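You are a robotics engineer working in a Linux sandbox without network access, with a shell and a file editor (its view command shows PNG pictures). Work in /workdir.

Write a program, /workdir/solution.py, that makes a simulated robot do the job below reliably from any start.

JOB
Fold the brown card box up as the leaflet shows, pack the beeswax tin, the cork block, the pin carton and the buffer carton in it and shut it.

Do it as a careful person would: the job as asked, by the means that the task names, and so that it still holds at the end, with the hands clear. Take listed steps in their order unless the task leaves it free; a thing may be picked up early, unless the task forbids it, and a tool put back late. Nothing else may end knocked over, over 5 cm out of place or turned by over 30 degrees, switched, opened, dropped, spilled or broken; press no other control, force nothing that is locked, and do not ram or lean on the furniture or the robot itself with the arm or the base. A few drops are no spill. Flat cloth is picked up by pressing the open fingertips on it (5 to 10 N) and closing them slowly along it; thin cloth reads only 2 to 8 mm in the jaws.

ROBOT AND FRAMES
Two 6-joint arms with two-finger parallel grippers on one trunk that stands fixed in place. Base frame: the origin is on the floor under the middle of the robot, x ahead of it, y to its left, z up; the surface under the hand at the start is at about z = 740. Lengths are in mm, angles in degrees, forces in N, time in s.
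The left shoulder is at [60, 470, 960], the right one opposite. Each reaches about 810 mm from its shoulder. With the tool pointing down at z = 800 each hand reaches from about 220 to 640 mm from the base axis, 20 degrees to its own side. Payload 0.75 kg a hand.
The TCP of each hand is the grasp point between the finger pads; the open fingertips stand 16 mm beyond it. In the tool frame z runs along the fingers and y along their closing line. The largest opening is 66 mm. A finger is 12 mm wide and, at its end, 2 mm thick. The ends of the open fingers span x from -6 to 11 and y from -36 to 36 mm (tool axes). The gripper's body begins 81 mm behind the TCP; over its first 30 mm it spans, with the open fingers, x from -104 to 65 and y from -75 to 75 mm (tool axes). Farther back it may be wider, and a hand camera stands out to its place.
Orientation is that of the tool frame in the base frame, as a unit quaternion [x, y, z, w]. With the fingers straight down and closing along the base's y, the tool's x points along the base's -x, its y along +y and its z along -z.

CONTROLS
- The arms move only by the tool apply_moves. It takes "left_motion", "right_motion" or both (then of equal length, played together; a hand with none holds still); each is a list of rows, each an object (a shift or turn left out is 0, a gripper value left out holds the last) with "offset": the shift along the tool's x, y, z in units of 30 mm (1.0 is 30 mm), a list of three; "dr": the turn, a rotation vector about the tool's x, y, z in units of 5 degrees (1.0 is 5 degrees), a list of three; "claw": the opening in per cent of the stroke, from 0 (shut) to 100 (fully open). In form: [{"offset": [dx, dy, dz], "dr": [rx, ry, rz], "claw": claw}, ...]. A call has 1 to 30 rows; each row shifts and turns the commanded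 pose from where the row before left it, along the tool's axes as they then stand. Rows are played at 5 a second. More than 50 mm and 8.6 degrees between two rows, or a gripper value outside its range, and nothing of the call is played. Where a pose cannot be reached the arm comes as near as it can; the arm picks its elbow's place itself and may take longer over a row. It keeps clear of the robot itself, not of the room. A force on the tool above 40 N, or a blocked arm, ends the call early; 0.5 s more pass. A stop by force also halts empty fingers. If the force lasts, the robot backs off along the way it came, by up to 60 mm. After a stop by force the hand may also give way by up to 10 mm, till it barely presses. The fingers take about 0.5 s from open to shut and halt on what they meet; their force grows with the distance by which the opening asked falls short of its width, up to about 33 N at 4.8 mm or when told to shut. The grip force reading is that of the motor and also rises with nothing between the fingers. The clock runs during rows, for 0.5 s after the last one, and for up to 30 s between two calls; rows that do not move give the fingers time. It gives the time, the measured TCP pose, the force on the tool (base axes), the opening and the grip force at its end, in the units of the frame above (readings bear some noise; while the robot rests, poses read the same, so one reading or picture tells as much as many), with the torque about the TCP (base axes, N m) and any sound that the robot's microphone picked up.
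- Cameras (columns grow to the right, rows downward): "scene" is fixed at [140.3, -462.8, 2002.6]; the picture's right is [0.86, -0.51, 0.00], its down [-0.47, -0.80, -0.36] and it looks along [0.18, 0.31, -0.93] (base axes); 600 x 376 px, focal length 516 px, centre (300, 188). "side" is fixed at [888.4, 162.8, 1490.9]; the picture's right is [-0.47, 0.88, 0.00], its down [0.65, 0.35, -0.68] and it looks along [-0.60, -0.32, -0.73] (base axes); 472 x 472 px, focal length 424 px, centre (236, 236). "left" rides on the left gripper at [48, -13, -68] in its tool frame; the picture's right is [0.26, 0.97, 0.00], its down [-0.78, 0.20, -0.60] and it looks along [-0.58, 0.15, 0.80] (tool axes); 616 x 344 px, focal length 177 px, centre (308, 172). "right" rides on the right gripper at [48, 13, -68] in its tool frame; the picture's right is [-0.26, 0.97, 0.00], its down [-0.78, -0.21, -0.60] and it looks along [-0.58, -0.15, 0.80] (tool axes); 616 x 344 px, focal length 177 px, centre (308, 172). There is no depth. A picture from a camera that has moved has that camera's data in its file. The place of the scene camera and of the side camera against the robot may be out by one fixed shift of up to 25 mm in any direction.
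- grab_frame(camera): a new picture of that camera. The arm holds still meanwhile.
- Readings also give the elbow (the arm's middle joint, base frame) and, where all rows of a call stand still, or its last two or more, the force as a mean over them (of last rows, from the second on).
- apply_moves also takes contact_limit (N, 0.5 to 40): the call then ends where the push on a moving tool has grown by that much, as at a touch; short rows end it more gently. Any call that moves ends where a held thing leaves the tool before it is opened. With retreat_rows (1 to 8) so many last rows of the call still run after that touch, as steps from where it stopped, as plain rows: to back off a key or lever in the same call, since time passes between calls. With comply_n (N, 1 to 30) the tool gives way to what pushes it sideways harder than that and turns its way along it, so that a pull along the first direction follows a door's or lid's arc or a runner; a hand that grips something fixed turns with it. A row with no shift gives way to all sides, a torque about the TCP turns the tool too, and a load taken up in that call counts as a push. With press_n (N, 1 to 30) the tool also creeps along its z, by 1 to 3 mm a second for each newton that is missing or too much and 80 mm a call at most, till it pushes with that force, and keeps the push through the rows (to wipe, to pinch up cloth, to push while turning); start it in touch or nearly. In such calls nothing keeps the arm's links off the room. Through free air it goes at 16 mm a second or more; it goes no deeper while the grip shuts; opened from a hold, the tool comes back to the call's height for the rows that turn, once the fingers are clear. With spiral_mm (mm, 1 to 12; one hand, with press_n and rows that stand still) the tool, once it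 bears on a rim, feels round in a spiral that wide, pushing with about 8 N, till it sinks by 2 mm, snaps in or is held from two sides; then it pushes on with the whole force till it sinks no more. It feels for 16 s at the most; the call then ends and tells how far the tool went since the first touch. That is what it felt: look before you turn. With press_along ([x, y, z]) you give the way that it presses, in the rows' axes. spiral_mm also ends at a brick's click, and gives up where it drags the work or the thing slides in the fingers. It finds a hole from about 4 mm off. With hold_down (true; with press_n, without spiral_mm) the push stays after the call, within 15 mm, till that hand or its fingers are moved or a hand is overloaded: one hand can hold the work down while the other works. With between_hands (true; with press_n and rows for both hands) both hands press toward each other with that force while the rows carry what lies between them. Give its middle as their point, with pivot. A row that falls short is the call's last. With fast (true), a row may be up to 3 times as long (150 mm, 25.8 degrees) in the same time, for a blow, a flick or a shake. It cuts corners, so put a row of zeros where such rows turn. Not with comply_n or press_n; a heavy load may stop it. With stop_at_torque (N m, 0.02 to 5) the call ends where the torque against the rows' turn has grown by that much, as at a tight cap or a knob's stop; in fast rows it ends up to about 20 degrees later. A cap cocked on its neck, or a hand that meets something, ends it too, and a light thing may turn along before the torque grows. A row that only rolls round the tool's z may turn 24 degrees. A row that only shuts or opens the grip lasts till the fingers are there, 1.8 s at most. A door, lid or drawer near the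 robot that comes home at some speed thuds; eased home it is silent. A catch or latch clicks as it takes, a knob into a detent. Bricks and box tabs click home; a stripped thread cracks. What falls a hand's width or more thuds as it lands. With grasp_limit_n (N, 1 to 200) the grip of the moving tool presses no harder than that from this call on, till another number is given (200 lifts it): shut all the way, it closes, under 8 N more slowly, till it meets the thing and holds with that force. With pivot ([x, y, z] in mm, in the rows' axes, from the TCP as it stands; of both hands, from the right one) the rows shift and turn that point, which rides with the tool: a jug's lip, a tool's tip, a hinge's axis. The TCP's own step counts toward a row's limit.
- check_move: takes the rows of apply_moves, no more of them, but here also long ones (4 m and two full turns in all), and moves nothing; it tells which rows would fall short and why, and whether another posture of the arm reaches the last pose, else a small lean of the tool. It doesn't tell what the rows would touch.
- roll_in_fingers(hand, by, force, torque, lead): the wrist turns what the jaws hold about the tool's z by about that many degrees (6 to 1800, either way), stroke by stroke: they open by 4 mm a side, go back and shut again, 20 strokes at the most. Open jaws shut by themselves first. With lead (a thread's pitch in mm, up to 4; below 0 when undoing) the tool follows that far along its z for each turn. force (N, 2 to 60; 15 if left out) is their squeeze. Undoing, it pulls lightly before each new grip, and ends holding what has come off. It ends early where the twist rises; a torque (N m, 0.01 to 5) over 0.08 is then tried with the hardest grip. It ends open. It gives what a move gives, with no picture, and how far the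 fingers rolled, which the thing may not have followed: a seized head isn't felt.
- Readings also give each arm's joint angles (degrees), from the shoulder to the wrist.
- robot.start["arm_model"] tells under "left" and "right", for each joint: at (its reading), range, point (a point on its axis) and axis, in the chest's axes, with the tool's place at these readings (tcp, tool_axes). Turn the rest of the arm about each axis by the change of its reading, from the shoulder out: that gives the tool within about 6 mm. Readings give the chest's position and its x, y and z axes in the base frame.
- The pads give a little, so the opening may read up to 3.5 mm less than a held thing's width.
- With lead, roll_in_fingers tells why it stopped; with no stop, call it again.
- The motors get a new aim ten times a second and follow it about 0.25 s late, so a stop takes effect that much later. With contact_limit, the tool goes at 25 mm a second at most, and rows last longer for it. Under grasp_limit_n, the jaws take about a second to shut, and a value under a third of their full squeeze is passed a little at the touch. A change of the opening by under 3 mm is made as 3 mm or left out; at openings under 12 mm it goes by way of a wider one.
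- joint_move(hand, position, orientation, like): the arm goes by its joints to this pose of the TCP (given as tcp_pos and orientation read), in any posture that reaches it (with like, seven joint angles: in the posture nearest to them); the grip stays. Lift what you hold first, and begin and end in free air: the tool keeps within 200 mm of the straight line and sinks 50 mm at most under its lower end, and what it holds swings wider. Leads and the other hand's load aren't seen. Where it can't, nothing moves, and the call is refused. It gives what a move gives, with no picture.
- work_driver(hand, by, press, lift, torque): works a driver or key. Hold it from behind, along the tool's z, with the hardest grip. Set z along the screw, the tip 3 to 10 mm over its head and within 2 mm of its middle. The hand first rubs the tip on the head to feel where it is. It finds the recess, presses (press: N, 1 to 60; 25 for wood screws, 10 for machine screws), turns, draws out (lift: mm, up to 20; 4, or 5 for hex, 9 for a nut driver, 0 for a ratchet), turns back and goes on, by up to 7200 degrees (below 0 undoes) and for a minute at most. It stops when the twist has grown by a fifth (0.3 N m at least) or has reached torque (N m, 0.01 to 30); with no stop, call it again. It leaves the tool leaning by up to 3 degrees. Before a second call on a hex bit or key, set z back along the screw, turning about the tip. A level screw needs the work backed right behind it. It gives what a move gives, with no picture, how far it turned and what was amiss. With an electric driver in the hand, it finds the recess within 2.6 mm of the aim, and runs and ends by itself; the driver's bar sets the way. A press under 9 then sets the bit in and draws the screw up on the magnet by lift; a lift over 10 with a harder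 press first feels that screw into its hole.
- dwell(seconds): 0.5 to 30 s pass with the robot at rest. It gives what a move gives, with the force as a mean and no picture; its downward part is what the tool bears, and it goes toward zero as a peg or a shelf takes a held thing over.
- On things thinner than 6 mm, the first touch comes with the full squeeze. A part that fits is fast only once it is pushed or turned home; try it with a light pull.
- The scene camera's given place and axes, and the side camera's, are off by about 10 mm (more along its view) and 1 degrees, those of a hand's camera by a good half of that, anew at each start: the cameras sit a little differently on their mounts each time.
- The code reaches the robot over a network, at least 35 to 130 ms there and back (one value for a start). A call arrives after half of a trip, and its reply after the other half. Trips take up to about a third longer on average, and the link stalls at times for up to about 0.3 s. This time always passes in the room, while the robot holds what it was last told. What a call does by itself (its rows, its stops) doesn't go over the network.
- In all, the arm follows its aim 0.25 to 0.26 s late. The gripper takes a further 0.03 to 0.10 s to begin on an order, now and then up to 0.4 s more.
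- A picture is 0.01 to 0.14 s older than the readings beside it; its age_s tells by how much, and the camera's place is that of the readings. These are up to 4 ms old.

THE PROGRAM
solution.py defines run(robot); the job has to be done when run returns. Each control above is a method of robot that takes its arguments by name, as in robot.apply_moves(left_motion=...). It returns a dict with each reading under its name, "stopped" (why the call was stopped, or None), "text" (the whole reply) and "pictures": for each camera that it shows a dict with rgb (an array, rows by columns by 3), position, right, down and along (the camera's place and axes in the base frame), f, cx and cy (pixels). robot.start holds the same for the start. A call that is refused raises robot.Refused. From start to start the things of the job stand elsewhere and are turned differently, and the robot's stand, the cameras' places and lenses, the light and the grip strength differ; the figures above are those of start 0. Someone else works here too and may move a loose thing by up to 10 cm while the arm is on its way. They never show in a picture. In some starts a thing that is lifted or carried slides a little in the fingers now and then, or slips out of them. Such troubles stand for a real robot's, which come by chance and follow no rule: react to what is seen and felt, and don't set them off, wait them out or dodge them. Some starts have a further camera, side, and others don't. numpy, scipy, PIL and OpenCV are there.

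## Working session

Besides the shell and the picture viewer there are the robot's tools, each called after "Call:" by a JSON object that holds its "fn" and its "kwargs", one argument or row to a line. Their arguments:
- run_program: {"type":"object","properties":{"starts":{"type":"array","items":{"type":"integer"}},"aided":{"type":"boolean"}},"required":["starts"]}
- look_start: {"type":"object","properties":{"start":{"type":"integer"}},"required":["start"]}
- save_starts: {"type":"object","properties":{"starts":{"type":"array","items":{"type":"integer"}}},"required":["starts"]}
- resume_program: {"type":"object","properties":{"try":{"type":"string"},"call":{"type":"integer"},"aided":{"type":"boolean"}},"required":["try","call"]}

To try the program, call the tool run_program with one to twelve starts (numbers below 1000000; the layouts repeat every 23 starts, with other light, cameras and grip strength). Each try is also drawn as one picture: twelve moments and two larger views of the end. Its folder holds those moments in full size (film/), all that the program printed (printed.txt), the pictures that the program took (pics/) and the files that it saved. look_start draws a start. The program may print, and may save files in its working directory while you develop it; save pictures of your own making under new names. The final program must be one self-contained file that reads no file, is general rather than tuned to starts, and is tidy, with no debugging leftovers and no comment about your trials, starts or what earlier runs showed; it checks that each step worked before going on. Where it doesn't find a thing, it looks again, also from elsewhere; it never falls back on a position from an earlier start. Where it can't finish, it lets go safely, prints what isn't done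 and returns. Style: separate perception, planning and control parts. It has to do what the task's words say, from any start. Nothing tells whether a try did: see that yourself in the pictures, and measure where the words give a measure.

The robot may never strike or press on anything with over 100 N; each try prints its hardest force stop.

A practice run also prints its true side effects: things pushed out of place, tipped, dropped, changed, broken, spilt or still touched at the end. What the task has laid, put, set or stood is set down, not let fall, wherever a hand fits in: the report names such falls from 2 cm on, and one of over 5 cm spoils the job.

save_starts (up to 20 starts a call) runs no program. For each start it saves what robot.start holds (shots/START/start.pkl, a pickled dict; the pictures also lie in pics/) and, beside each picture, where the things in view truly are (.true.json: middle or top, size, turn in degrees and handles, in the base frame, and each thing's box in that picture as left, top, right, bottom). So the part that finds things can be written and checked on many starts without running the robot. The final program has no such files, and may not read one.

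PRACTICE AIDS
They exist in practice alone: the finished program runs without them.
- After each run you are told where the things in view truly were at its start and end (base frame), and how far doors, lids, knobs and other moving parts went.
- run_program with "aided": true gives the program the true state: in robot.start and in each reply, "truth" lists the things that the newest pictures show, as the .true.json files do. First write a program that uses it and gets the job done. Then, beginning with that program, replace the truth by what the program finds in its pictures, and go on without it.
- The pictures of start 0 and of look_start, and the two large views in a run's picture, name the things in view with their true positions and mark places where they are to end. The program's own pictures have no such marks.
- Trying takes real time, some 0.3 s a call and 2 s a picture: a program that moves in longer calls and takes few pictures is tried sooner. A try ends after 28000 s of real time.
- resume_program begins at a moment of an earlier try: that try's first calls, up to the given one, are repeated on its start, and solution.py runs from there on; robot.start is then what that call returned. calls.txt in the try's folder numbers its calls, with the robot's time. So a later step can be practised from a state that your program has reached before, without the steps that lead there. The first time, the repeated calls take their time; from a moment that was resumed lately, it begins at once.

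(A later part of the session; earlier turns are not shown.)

```bash
cd /workdir && grep -l "flap\|scoop" runs/0[3-6]*/solution.py | while read f; do echo "$f: $(grep -v '^import\|^from\|^def' $f | tr -s ' \n' ' ' | cut -c1-330)"; done | head -20; grep -h "grip" runs/02[89]*/log.txt runs/035*/log.txt | cut -c1-200 | head -5; grep -h "grip_width\|grasp_force" runs/028*/text.txt | sort | uniq -c | sort -rn | grep "width: [0-9]\.\|force: [0-9][0-9]" | head
```

```text
runs/037_start18/solution.py:  x=X(robot,173,'036'); x.spy.onlid=1; x.loc(); log(x.c,x.spy.frame) x.flap('right'); x.pic('scene'); x.wing('left'); x.pic('scene'); x.wing('right'); x.pic('scene','side','left','right') 
runs/040_start18/solution.py:  x=X(robot,165,'036'); x.spy.dwell(seconds=30); x.lidframe() piv=x.c+x.B@vec(61.5,0,1.5); ax=x.B@EY; g0={k:replace(x.rig[k].goal,force=np.zeros(3)) for k in HANDS} def at(k,ps): T=turn(ax,ps-92); return replace(g0[k],tip=piv+T@(g0[k].tip-piv)+np.interp(ps,[10,50],[75,0])*EX,rot=T@g0[k].rot) x.mv('return',swing=4,**{k:[at(k,p) fo
runs/041_start18/solution.py:  x=X(robot,171,'040'); x.flap2('right',Y=45); x.pic('scene'); x.spy.onlid=1; x.loc() x.wing2('left'); x.pic('scene'); x.wing2('right'); x.pic('scene','side','left','right') 
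runs/042_start18/solution.py:  x=X(robot,183,'041'); x.c=vec(309,-58,740); x.B=turn(EZ,9); x.flap3('right',Y=45); x.pic('scene'); x.spy.onlid=1; x.loc() x.wing2('left'); x.pic('scene'); x.wing2('right'); x.pic('scene','side','left','right') 
runs/056_start18/solution.py:  x=X(robot,264,'050'); x.spy.onlid=1; x.loc(); x.unflap('right'); x.shut4('right') 
runs/057_start18/solution.py:  x=X(robot,264,'050'); x.spy.onlid=1; x.loc(); x.unflap('right'); log(x.spy.state(True)); x.shut4('right') 
runs/058_start18/solution.py:  x=X(robot,264,'050'); x.spy.onlid=1; x.loc(); x.unflap('right'); log(x.spy.state(True)); x.shut4('right') 
#51 grip R(-88,-107,26) e(-0.0,1.4,0.6) P(1,1,0) w2  | RS=86 RFE=-2.4 
#65 grip L(-89,111,23) e(-0.4,2.4,-2.4) P(3,-8,-3) w2  | LS=85 LFE=4.9 
#75 grip L(-39,115,14) e(0.9,2.1,-1.0) P(0,-4,-6) w2 R(-43,-108,14) e(0.6,-4.9,-1.9) P(-1,3,-6) w2  | box=325,-59,741/y6/t0 LS=83 RS=84 LFE=62 
#78 grip L(-48,116,21) e(-1.1,2.3,-1.5) P(2,-4,-6) w2 R(-48,-108,21) e(2.7,-5.0,-1.2) P(-1,3,-6) w2  | box=326,-59,741/y6/t0 LS=84 RS=85 LFE=62 
#132 grip L(95,110,28) e(0.8,3.6,-1.0) P(2,-5,-6) w2  | box=341,-60,741/y9/t0 WT=80 BW=2.2 grep: runs/028*/text.txt: No such file or directory
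```

```bash
cd /workdir && for r in 037 038 039; do echo == $r; tail -n +2 runs/$r*/solution.py | tail -4 | cut -c1-250; cut -c1-170 runs/$r*/log.txt | head -16; done; echo == 043; cut -c1-170 runs/043*/log.txt | sed -n 1,30p
```

```text
== 037
from ex import *
def run(robot):
    x=X(robot,173,'036'); x.spy.onlid=1; x.loc(); log(x.c,x.spy.frame)
    x.flap('right'); x.pic('scene'); x.wing('left'); x.pic('scene'); x.wing('right'); x.pic('scene','side','left','right')
[230. -62. 740.] (array([230., -62., 740.]), np.float64(7.480886179523676))
#174 ready L(161,51,79) e(1.1,0.8,-1.5) P(3,-3,0)  R(223,-42,80) e(0.4,-1.3,-5.7) P(4,3,-0)   | box=247,-60,784/y7/t43 LS=88 RS=88 LFE=90 RFE=90 LBE=84 RBE=88 FW=89 WT=80
#175 hold L(162,52,8) e(1.5,2.0,-1.7) P(-0,0,-1)   |  
#176  L(160,52,6) e(-0.4,2.0,-3.8) P(2,-4,-2)   |  
#177  L(159,52,7) e(-1.2,1.8,-3.3) P(2,-3,-2)   |  
#178 touch L(160,49,-1) e(0.2,-1.3,-10.7) P(4,-5,-8)   | box=248,-61,784/y7/t43 
#179 press L(161,49,-1) e(0.5,-0.7,0.0) P(-4,5,-19)   |  
#180 over R(259.2,-33.5,3.3) e(-0.3,-3.1,-3.8) P(-1,-0,-1)   |  
#181  R(257.6,-33.7,1.0) e(-1.8,-3.5,-5.9) P(6,5,-0)   |  
#182  R(258.9,-31.1,4.9) e(-0.5,-1.2,-2.0) P(7,5,-0)   |  
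#183 land R(260.5,-29.5,-1.0) e(1.3,0.5,-8.4) P(2,3,-11)   |  
#184 slide R(260.4,-29.3,-1.1) e(11.8,0.8,-0.8) P(-7,-2,-4)   |  
#185 load R(257.7,-27.8,-1.3) e(-2.5,1.3,1.0) P(-0,9,-8)   |  
#186 arc14 R(253.7,-25.2,-1.4) e(-5.4,3.9,-7.2) P(-15,-4,-1)   |  
   t 1 r 31.0
#187 arc28 R(220.0,-3.3,1.6) e(-34.6,23.8,-18.8) P(-7,-5,2)   | box=247,-61,784/y7/t43 RS=89 
== 038
            x.mv('up',**{h:replace(a.goal.moved(2*EZ),force=-N*e)})
            if (a.tip-a.goal.tip)@e<-12: break
        x.spy.quiet=True
        g=replace(a.goal,force=np.zeros(3)); x.pl('off',within=99,step=10,**{h:[g.moved(8*e),g.moved(15*e+30*EZ)]})
--- 10 10 10
#182 down R(261.7,-34.0,-0.5) e(2.2,1.0,3.3) P(2,1,-1)   |  
#183 slide R(253.2,-30.7,0.2) e(-1.4,3.2,0.8) P(-6,-5,3)   |  
#184 load R(250.2,-35.2,-0.5) e(-4.3,-1.1,0.7) P(-11,-1,1)   | box=245,-58,784/y6/t43 FLAP=0.5 
#185 up R(230.0,-14.0,2.0) e(-24.4,18.6,1.9) P(-5,-5,2)   | box=244,-58,784/y6/t43 FLAP=0 
--- 0 10 10
#189 down R(257.8,-36.3,-1.9) e(-0.7,-1.4,2.0) P(1,-0,-12) w64  |  
#190 slide R(252.9,-36.5,-1.5) e(1.1,-0.1,0.4) P(-11,-6,1)   | box=244,-57,784/y6/t43 
#191 load R(248.7,-39.3,-1.6) e(-3.0,-2.6,0.9) P(-13,-1,-0)   | box=240,-55,784/y5/t43 
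#192 up R(247.4,-40.1,-1.5) e(-4.2,-3.3,-0.7) P(-13,-2,3)   | box=239,-54,784/y4/t43 
#193 up R(247.3,-40.0,-0.1) e(-4.3,-3.2,-1.3) P(-16,-4,4)   | FLAP=2.6 
#194 up R(246.7,-40.3,1.5) e(-4.9,-3.5,-1.7) P(-16,-4,4)   | FLAP=5.0 
#195 up R(245.3,-41.4,1.7) e(-6.3,-4.5,-3.3) P(-11,1,4)   | box=238,-53,784/y4/t43 FLAP=5.7 
#196 up R(244.8,-41.7,3.0) e(-6.8,-4.8,-3.9) P(-11,0,4)   | box=237,-53,784/y3/t43 FLAP=7.5 
#197 up R(244.2,-41.9,5.2) e(-7.3,-5.0,-3.7) P(-12,-1,5)   | box=237,-52,784/y3/t43 FLAP=11.4 
#198 up R(244.3,-41.5,6.4) e(-7.2,-4.6,-4.5) P(-8,2,3)   |  
== 039
    Rh=tool(12,-22,EY); x.pl('ready',left=x.g((150,55,100),Rh)); x.pl('ready',left=x.g((150,50,35),Rh))
    x.mv('press',step=5,left=x.g((150,50,3),Rh,0,(0,0,-10))); x.rig[o].adopt(-10*EZ); x.rig.press(o,23); x.pic('scene'); x.loc()
    x.sweep2(h,(217.5,Y),EX,35,0.35,125,stops=(45,90),tilt=25,ly=10,t0=12); x.lift(o); x.pic('scene')
    x.wing2('left'); x.pic('scene'); x.wing2('right'); x.pic('scene','side','left','right')
#166   | box=297,-56,803/y8/t89 LS=88 RS=88 LFE=90 RFE=90 LBE=89 RBE=90 FW=89 WT=80 IW=99 BW=89 LW=1.4 
#167 return L(20,111,43) e(-2.9,-4.0,3.6) P(-0,4,-0) w2 R(26,-104,39) e(3.1,-6.5,-0.1) P(-2,-2,1) w2  | box=246,-61,776/y8/t34 RS=89 RBE=88 BW=46 
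#168 open R(17,-104,39) e(2.1,-5.9,0.2) P(-3,-2,0) w30  | box=250,-61,780/y10/t34 BW=45 
#169 up R(14,-104,107) e(3.9,-3.6,-1.5) P(1,0,3) w30  | box=251,-61,782/y10/t34 
#170  pic scene | LBE=85 
== 043
#189   | box=277,-57,782/y7/t41 LS=89 RS=89 LFE=90 RFE=90 LBE=84 RBE=88 FW=89 WT=80 IW=99 BW=41 FLAP=134 
#190 back R(217,-41,12) e(0.5,-1.4,0.4) P(4,4,-2) w2  | box=278,-61,783/y8/t42 BW=42 FLAP=96 LW=0.8 
#191 open R(216,-39,12) e(-1.0,0.7,-0.2) P(2,1,-0) w26  | box=278,-61,782/y8/t41 FLAP=80 
#192 up R(212,-40,73) e(-0.0,0.4,1.4) P(-3,-2,2) w26  | box=278,-61,782/y8/t42 
#193  pic scene |  
#194  R(168,-63,70) e(-42.7,-23.1,-2.0) P(-5,-3,1) w26  |  
#195  L(169,126,80) e(85.9,-74.1,-60.2) P(2,-4,-1)   |  
#196 gap L(169,126,79) e(0.2,-0.1,-0.6) P(1,-1,-0)  R(167,-65,69) e(-1.3,-1.6,-0.6) P(1,0,3)   |  
#197 hold R(174,-46,9) e(0.3,-0.6,-1.2) P(3,2,-2)   |  
#198 touch R(176,-44,1) e(2.3,0.5,-8.7) P(4,3,-7)   | box=279,-60,783/y8/t42 
#199 press R(176,-45,1) e(2.3,0.4,-0.5) P(-4,-3,-23)   |  
#200 over L(172.9,144.9,5.4) e(-1.0,0.9,-1.7) P(0,0,-1)   |  
#201 sink L(172.2,146.2,-0.9) e(-1.7,2.2,-1.2) P(2,-4,-6)   |  
#202 sink L(172.3,146.1,-1.0) e(-1.6,2.1,1.8) P(4,-5,-10)   |  
#203 slide L(173.3,142.0,-1.0) e(1.6,2.9,0.0) P(5,-12,-9)   |  
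#204 load L(175.6,137.3,-1.4) e(3.3,-1.8,0.1) P(3,-19,2)  R(177,-49,1) e(3.1,-1.5,-0.4) P(-1,8,-23)   | box=280,-61,783/y8/t42 LW=0.6 
#205 arc15 L(176.6,136.3,2.5) e(0.6,0.2,-5.4) P(2,-21,4)   | box=281,-61,783/y8/t42 LW=7.1 
   t 6 r 34.2
#206 arc30 L(176.7,121.3,28.1) e(0.7,-10.1,7.6) P(-1,-9,-5)   | LW=58 
   t 58 r 36.0
#207 arc45 L(176.5,118.8,29.4) e(-0.1,-18.4,14.2) P(-5,-4,-8)   | LW=62 
   t 62 r 36.4
#208 off L(175.6,158.9,28.4) e(-0.2,-0.7,1.7) P(-3,3,2)  R(177,-50,1) e(3.6,-2.7,-0.3) P(-6,-1,-28)   | LW=35 
#209 over L(174.2,147.0,27.4) e(0.1,-0.0,0.7) P(-2,3,2)   |  
#210 under L(175.0,127.2,2.7) e(0.9,-0.7,0.1) P(3,-3,-2)   |  
#211 arc60 L(174.0,109.4,27.8) e(-0.5,-6.5,5.2) P(0,-4,3)   | LW=69 
#212 arc90 L(172.5,94.1,32.3) e(-2.0,-9.0,5.4) P(-0,-6,-1)   | LW=96 
#213 arc135 L(169.1,77.7,20.0) e(-5.3,-6.7,-1.0) P(1,-4,-5)   | LW=134 
#214   | box=280,-61,783/y8/t42 LW=138 
#215 back L(172.8,125.4,71.6) e(-1.2,-0.7,-0.3) P(-3,3,2)   | LW=82 
```

```bash
cd /workdir && for r in 044 050 028 034 036; do echo == $r; tail -n +4 runs/$r*/solution.py | cut -c1-420; done; cut -c1-150 runs/050*/log.txt | grep -v "over\|pic" | head -24; echo; cut -c1-190 runs/034*/log.txt | grep -v " pic" | head -40
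```

```text
== 044
    x=X(robot,231,'043'); x.spy.onlid=1; x.loc(); a=x.rig['right']; b=x.rig['left']
    g=replace(a.goal,force=np.zeros(3)); x.mv('off',step=10,right=[g.moved(-8*EY),g.moved(-22*EY+10*EZ)],left=replace(b.goal,force=b.goal.force*EZ))
    x.sweep2('right',(174,-102),-EY,35,0.2,135); x.lift('left')
    x.rig.jump('right',x.g((245,-70,110),tool(0,12,-EX))); x.mv('gap',right=replace(a.goal,gap=0))
    x.hold('left',(165,45),tool(0,-22,EY),22)
    x.flatten('right'); x.lift('left',100); x.pl('away',within=9,left=x.g((150,200,160),tool(0,-22,EY))); x.pic('scene'); x.loc()
    x.tip('right'); x.pic('scene','side','left','right')
== 050
    x=X(robot,253,'044'); x.spy.onlid=1; x.loc(); s=x; h='left'; sg=1
    x.pl('ready',within=9,right=x.g((165,-45,80),tool(0,20,EY))); x.hold('right',(165,-45),tool(0,20,EY),18)
    H=vec(170,102,1.5); u=lambda t:vec(0,cosd(t),sind(t))
    def at(th,off=1.5,f=1): return s.g(H+27*u(th)-off*u(th+90),tool(0,-15,EY),0,f*np.interp(th,[80,130,170],[0,4,7])*u(th+90))
    s.pl('over',within=5,**{h:[at(80,22).moved(50*EZ),at(80,22)]})
    for a0,b in((80,130),(130,165)): s.mv('flat',step=6,**{h:[at(t) for t in np.linspace(a0,b,5)]})
    s.spy.dwell(seconds=20)
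    s.mv('back',step=12,**{h:[at(t,4,0) for t in np.linspace(165,90,5)]+[at(90,10,0).moved(vec(0,60,120))]}); x.lift('right',90); x.pic('scene'); x.loc()
    x.tip('right',px=378); x.pic('scene'); x.shut3('right',Y=45); x.pic('scene','side','right')
== 028
    x=X(robot); x.sync()
    for h in HANDS:
        x.side(h); x.pic('scene'); x.loc(); x.ok(x.spy.ang(h[0].upper()+'S')>60)
    for h in ('right','left'):
        x.take_hold(h,20); x.ear(h,-1,104); x.lift(OTHER[h]); x.pic('scene'); x.loc()
    x.pitch(); x.pic('scene','left','right','side')
== 034
    x=X(robot,72); x.sync()
    x.pitch(); x.pic('scene'); x.loc(); x.ok(x.spy.ang('FW')>38)
    x.roll('right'); h='right'
    x.tuck(h,'deep',[(-28,26,-64,6,3,-6),(-29,18,-63,0,4,-4),(-33,14,-63,0,4,-2)])
    x.tuck(h,'close',[(-40,14,-63,0,4,0),(-46,16,-63,0,4,0)])
    x.tuck(h,'close2',[(-52,19,-63,0,4,0),(-58,21,-58,0,4,0)],rest=4); x.pic('left')
    x.tuck(h,'rot',[(-58,21,-58,12,4,0)],rest=2)
    x.tuck(h,'rot',[(-58,21,-58,-10,4,0)],rest=2)
    x.tuck(h,'rot',[(-58,24,-58,12,4,0)],rest=2);x.pic('left')
== 036
    x=X(robot,117,'034'); x.unroll('right'); x.pic('scene')
    x.backear('left'); x.pic('scene'); x.backear('right'); x.pic('scene'); x.loc()
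    x.pitch2(); x.pic('scene','side','left','right')
#254 ready R(167,-46,81) e(2.1,-1.3,1.0) P(-6,-4,1)   | box=285,-64,782/y8/t42 LS=89 RS=89 LFE=90 RFE=90 LBE=84 RBE=88 FW=89 WT=80 IW=99 BW=42 FLAP=10
#255 hold R(165,-47,11) e(0.2,-1.7,0.9) P(-1,0,-1)   |  
#256 touch R(164,-46,2) e(-1.0,-1.2,-8.4) P(5,4,-8)   |  
#257 press R(164,-46,1) e(-0.9,-1.3,-0.3) P(-3,-1,-16)   |  
#259 flat L(172,85,22) e(2.0,-1.0,-1.0) P(2,-6,-1)   | LW=133 
#260 flat L(171,75,8) e(1.5,-1.0,-1.7) P(2,-2,-4)   | LW=163 
#261   | LW=166 
#262 back L(178,172,151) e(-0.7,0.9,2.8) P(-3,4,2)   | LW=100 
#263 lift R(166,-43,93) e(0.9,1.8,2.9) P(-1,-1,2)   |  
#266 down R(212,-49,14) e(-2.3,0.5,-1.5) P(4,3,-2) w31  |  
#267 grip R(214,-49,14) e(-0.5,1.3,-1.5) P(1,0,-2) w2  | box=283,-66,783/y9/t42 FLAP=102 
#268 tip R(209,-55,116) e(-0.4,1.5,-1.8) P(-3,-3,3) w2  | box=327,-64,742/y7/t0 LBE=85 BW=45 
#269 open R(208,-56,118) e(-1.0,1.2,0.5) P(-2,-2,2) w30  | box=327,-64,741/y7/t0 FLAP=101 
#270 up R(167,-55,145) e(0.1,1.8,0.7) P(-3,-3,2) w30  |  
#272  L(-21,112,97) e(-138.2,-67.5,-51.6) P(0,-3,-2)   |  
#274 down L(3,105,24) e(-1.7,-1.4,-0.4) P(0,-3,-2) w30  |  
#275 grip L(4,105,23) e(-1.3,-3.2,-1.1) P(1,-3,-0) w2  | box=329,-66,742/y8/t0 
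#276  R(195,-46,173) e(87.5,2.0,28.3) P(6,4,1) w30  | box=330,-66,742/y8/t0 
#277 gap R(194,-45,172) e(-0.2,0.6,-0.2) P(1,1,-1)   |  
#278 down R(200,-44,95) e(-0.8,0.9,-1.7) P(-1,-1,-1)   |  
#279 raise R(108,-43,150) e(-3.7,-0.1,-1.7) P(-4,-3,-1)   | box=329,-66,741/y7/t0 LBE=88 BW=75 LID=4.5 
#280 raise R(41,-45,149) e(-1.1,-0.5,0.4) P(-2,-4,-4)   | LBE=90 BW=91 LID=16.8 
#282 open L(3,106,24) e(-0.2,-0.3,-0.1) P(0,-4,-2) w24  | LID=17.3 
#283 leave L(-30,214,74) e(-0.8,-1.9,-0.2) P(-1,3,2) w24  | RBE=90 LID=17.5 

#73  L(-65,84,89) e(-0.3,1.9,0.3) P(-1,1,-1) w30  | box=323,-55,741/y5/t0 LS=78 RS=82 LFE=63 RFE=60 RBE=-0.8 
#74  R(21,-47,72) e(-0.3,-0.9,0.3) P(-1,-1,-1)   |  
box=323,-55,741/y5/t0 LS=78 RS=82 LFE=63 RFE=60 RBE=-0.8 FW=0 WT=0 IW=0 BW=0 LID=0
#76 over L(32,120,72) e(-0.3,1.1,-1.1) P(4,-4,-1) w36 R(33,-120,71) e(0.3,-0.6,-1.9) P(5,2,-0) w36  |  
#77 down L(-16,110,21) e(-0.6,-0.5,-0.8) P(-1,0,-1) w36 R(-14,-110,22) e(1.3,0.3,-0.1) P(-3,-1,0) w36  |  
#78 grip L(-16,117,20) e(-0.6,1.9,-1.8) P(1,-3,-5) w2 R(-16,-110,21) e(3.4,-4.9,-1.6) P(-5,1,-1) w2  | box=326,-59,742/y6/t0 LS=79 RS=80 LFE=62 
#79 pitch28 L(-23,115,41) e(0.3,1.7,-0.8) P(3,-5,-1) w2 R(-23,-111,45) e(3.7,-4.2,3.1) P(1,3,-2) w2  | box=421,-58,773/y6/t28 RS=78 RFE=61 FW=25 WT=3.2 
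#80 pitch45 L(-22,114,46) e(-1.5,0.9,-3.2) P(-3,5,1) w2 R(-27,-109,52) e(1.8,-2.4,2.8) P(-4,-1,-2) w2  | box=453,-59,784/y7/t42 LS=77 RS=81 LFE=72 RFE=75 FW=40 WT=2.0 IW=0.5 
#81 pitch65 L(-17,114,51) e(0.3,0.1,-1.0) P(-3,6,-2) w2 R(-33,-104,55) e(-0.9,2.3,2.6) P(-3,-3,-4) w2  | box=429,-60,795/y9/t61 LS=76 RS=83 LFE=80 RFE=84 FW=61 WT=1.4 
#82 pitch90 L(-11,106,57) e(6.0,-8.2,9.4) P(-5,7,-16) w2 R(-37,-106,44) e(-1.1,-0.7,-4.4) P(0,0,-8) w2  | box=401,-62,803/y10/t86 LS=75 RS=85 LFE=89 RFE=89 FW=87 
#84   | box=398,-61,803/y10/t88 LS=74 FW=89 
#85 return L(-17,117,32) e(2.4,0.8,5.4) P(4,-7,-2) w2 R(-19,-110,33) e(8.1,-6.1,6.8) P(3,5,-1) w2  | box=342,-60,755/y7/t8 LS=78 RS=80 LFE=75 RFE=77 RBE=-0.7 FW=46 WT=1.3 
#86  L(-15,117,24) e(-0.9,2.5,-2.5) P(5,-7,-2) w2 R(-13,-111,26) e(4.8,-4.9,-0.1) P(3,6,-1) w2  | box=335,-59,745/y6/t2 LS=79 RS=79 LFE=76 RFE=76 BW=2.9 
#87 open L(-13,114,25) e(0.9,-0.0,-0.9) P(1,-2,-2) w30 R(-16,-106,26) e(2.6,-0.6,0.0) P(1,1,0) w30  | box=335,-59,742/y6/t0 LS=77 LFE=74 FW=45 WT=1.2 BW=1.9 
#88 up L(-3,113,95) e(1.0,-0.2,-0.7) P(-3,4,0) w30 R(-7,-107,95) e(1.6,0.0,-1.2) P(-4,-2,1) w30  |  
#90 ready L(22,52,91) e(-0.0,-0.2,1.2) P(-3,4,1)  R(-91,-60,131) e(-1.4,0.0,0.8) P(-3,-4,1)   | LID=2.0 
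#91 hold L(21,52,9) e(-1.0,0.2,-0.9) P(-0,0,-1)   |  
#92 touch L(22,52,-1) e(-1.0,-0.2,-10.7) P(3,-5,-6)   | box=335,-60,741/y7/t0 BW=2.2 
#93 press L(22,53,-1) e(-1.0,0.0,-0.0) P(-1,2,-19)   |  
#94 over R(-135.1,-41.5,50.6) e(-0.1,-1.3,0.6) P(-1,-1,-1)   |  
#95 fw R(-65.3,-39.3,77.5) e(3.6,0.3,1.4) P(-1,-4,2)   | LS=72 RS=75 LFE=88 RFE=88 FW=86 WT=2.9 IW=2.3 
#96 p50 R(-45.9,-39.0,72.5) e(0.6,0.6,1.9) P(3,0,-9)   | RS=74 LFE=109 RFE=115 FW=96 WT=15.0 IW=11.8 
#97 p100 R(-34.2,-38.8,58.3) e(1.2,1.0,5.3) P(6,6,-19)   | box=336,-60,741/y7/t0 LS=73 LFE=120 RFE=120 FW=97 WT=48 IW=14.4 
#98   | LS=76 RS=76 LFE=127 RFE=127 WT=60 IW=10.8 
#99 back R(-105.5,-33.1,117.1) e(1.0,0.7,1.8) P(0,-0,2)   | LFE=78 RFE=78 FW=56 WT=34 IW=1.5 
#102 over R(-103.2,-39.6,77.8) e(-0.9,0.4,8.3) P(-1,0,-2)   |  
#103  R(-103.8,-39.9,73.3) e(-1.4,0.1,3.8) P(-1,-0,-2)   |  
#104  R(-103.8,-39.7,71.4) e(-1.5,0.3,1.9) P(1,-0,-2)   |  
#105 a45 R(-44.2,-42.3,67.6) e(1.8,-2.3,-2.6) P(5,3,-3)   | LS=75 RS=77 LFE=102 RFE=100 FW=93 WT=40 IW=3.6 
#106 a90 R(-27.9,-45.1,51.9) e(6.4,-4.8,-0.6) P(1,4,-6) w52  | LS=85 RS=85 LFE=104 RFE=102 FW=91 WT=71 IW=11.7 BW=2.3 LID=1.9 
#107 a120 R(-34.8,-45.1,29.8) e(-3.2,-5.2,-3.8) P(-1,3,-7) w35  | LS=90 RS=90 LFE=90 RFE=90 FW=88 WT=98 IW=29 
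#110 deep R(-33.2,-43.4,12.9) e(-0.4,-3.2,-1.3) P(7,2,-10) w31  | FW=89 IW=49 
#111 close R(-41.0,-43.2,12.0) e(3.5,-3.1,-4.3) P(0,-4,6) w22  | box=337,-60,741/y7/t0 WT=96 IW=62 BW=2.4 LID=2.0 
#112 close2 R(-47.3,-43.4,16.7) e(5.8,-4.6,-4.5) P(-3,-7,9) w15  | box=338,-60,744/y8/t2 LS=88 RS=89 WT=78 IW=91 BW=2.7 LID=4.2 
#114 rot R(-53.2,-42.0,16.5) e(2.7,-4.1,-5.7) P(-3,-9,11) w12  | box=339,-61,742/y8/t0 RS=88 FW=90 WT=68 IW=109 BW=2.3 LID=2.0 
#115 rot R(-52.9,-44.8,14.8) e(3.9,-7.2,-5.6) P(8,3,-0) w9 heard: click, click | box=339,-61,743/y8/t2 LS=89 RS=89 FW=91 WT=80 IW=100 BW=2.7 LID=4.0 
#116 rot R(-53.2,-42.1,19.3) e(2.7,-5.2,-5.9) P(-4,-6,10) w11  | box=339,-62,743/y8/t1 FW=89 WT=78 IW=101 BW=1.9 LID=1.7 
```

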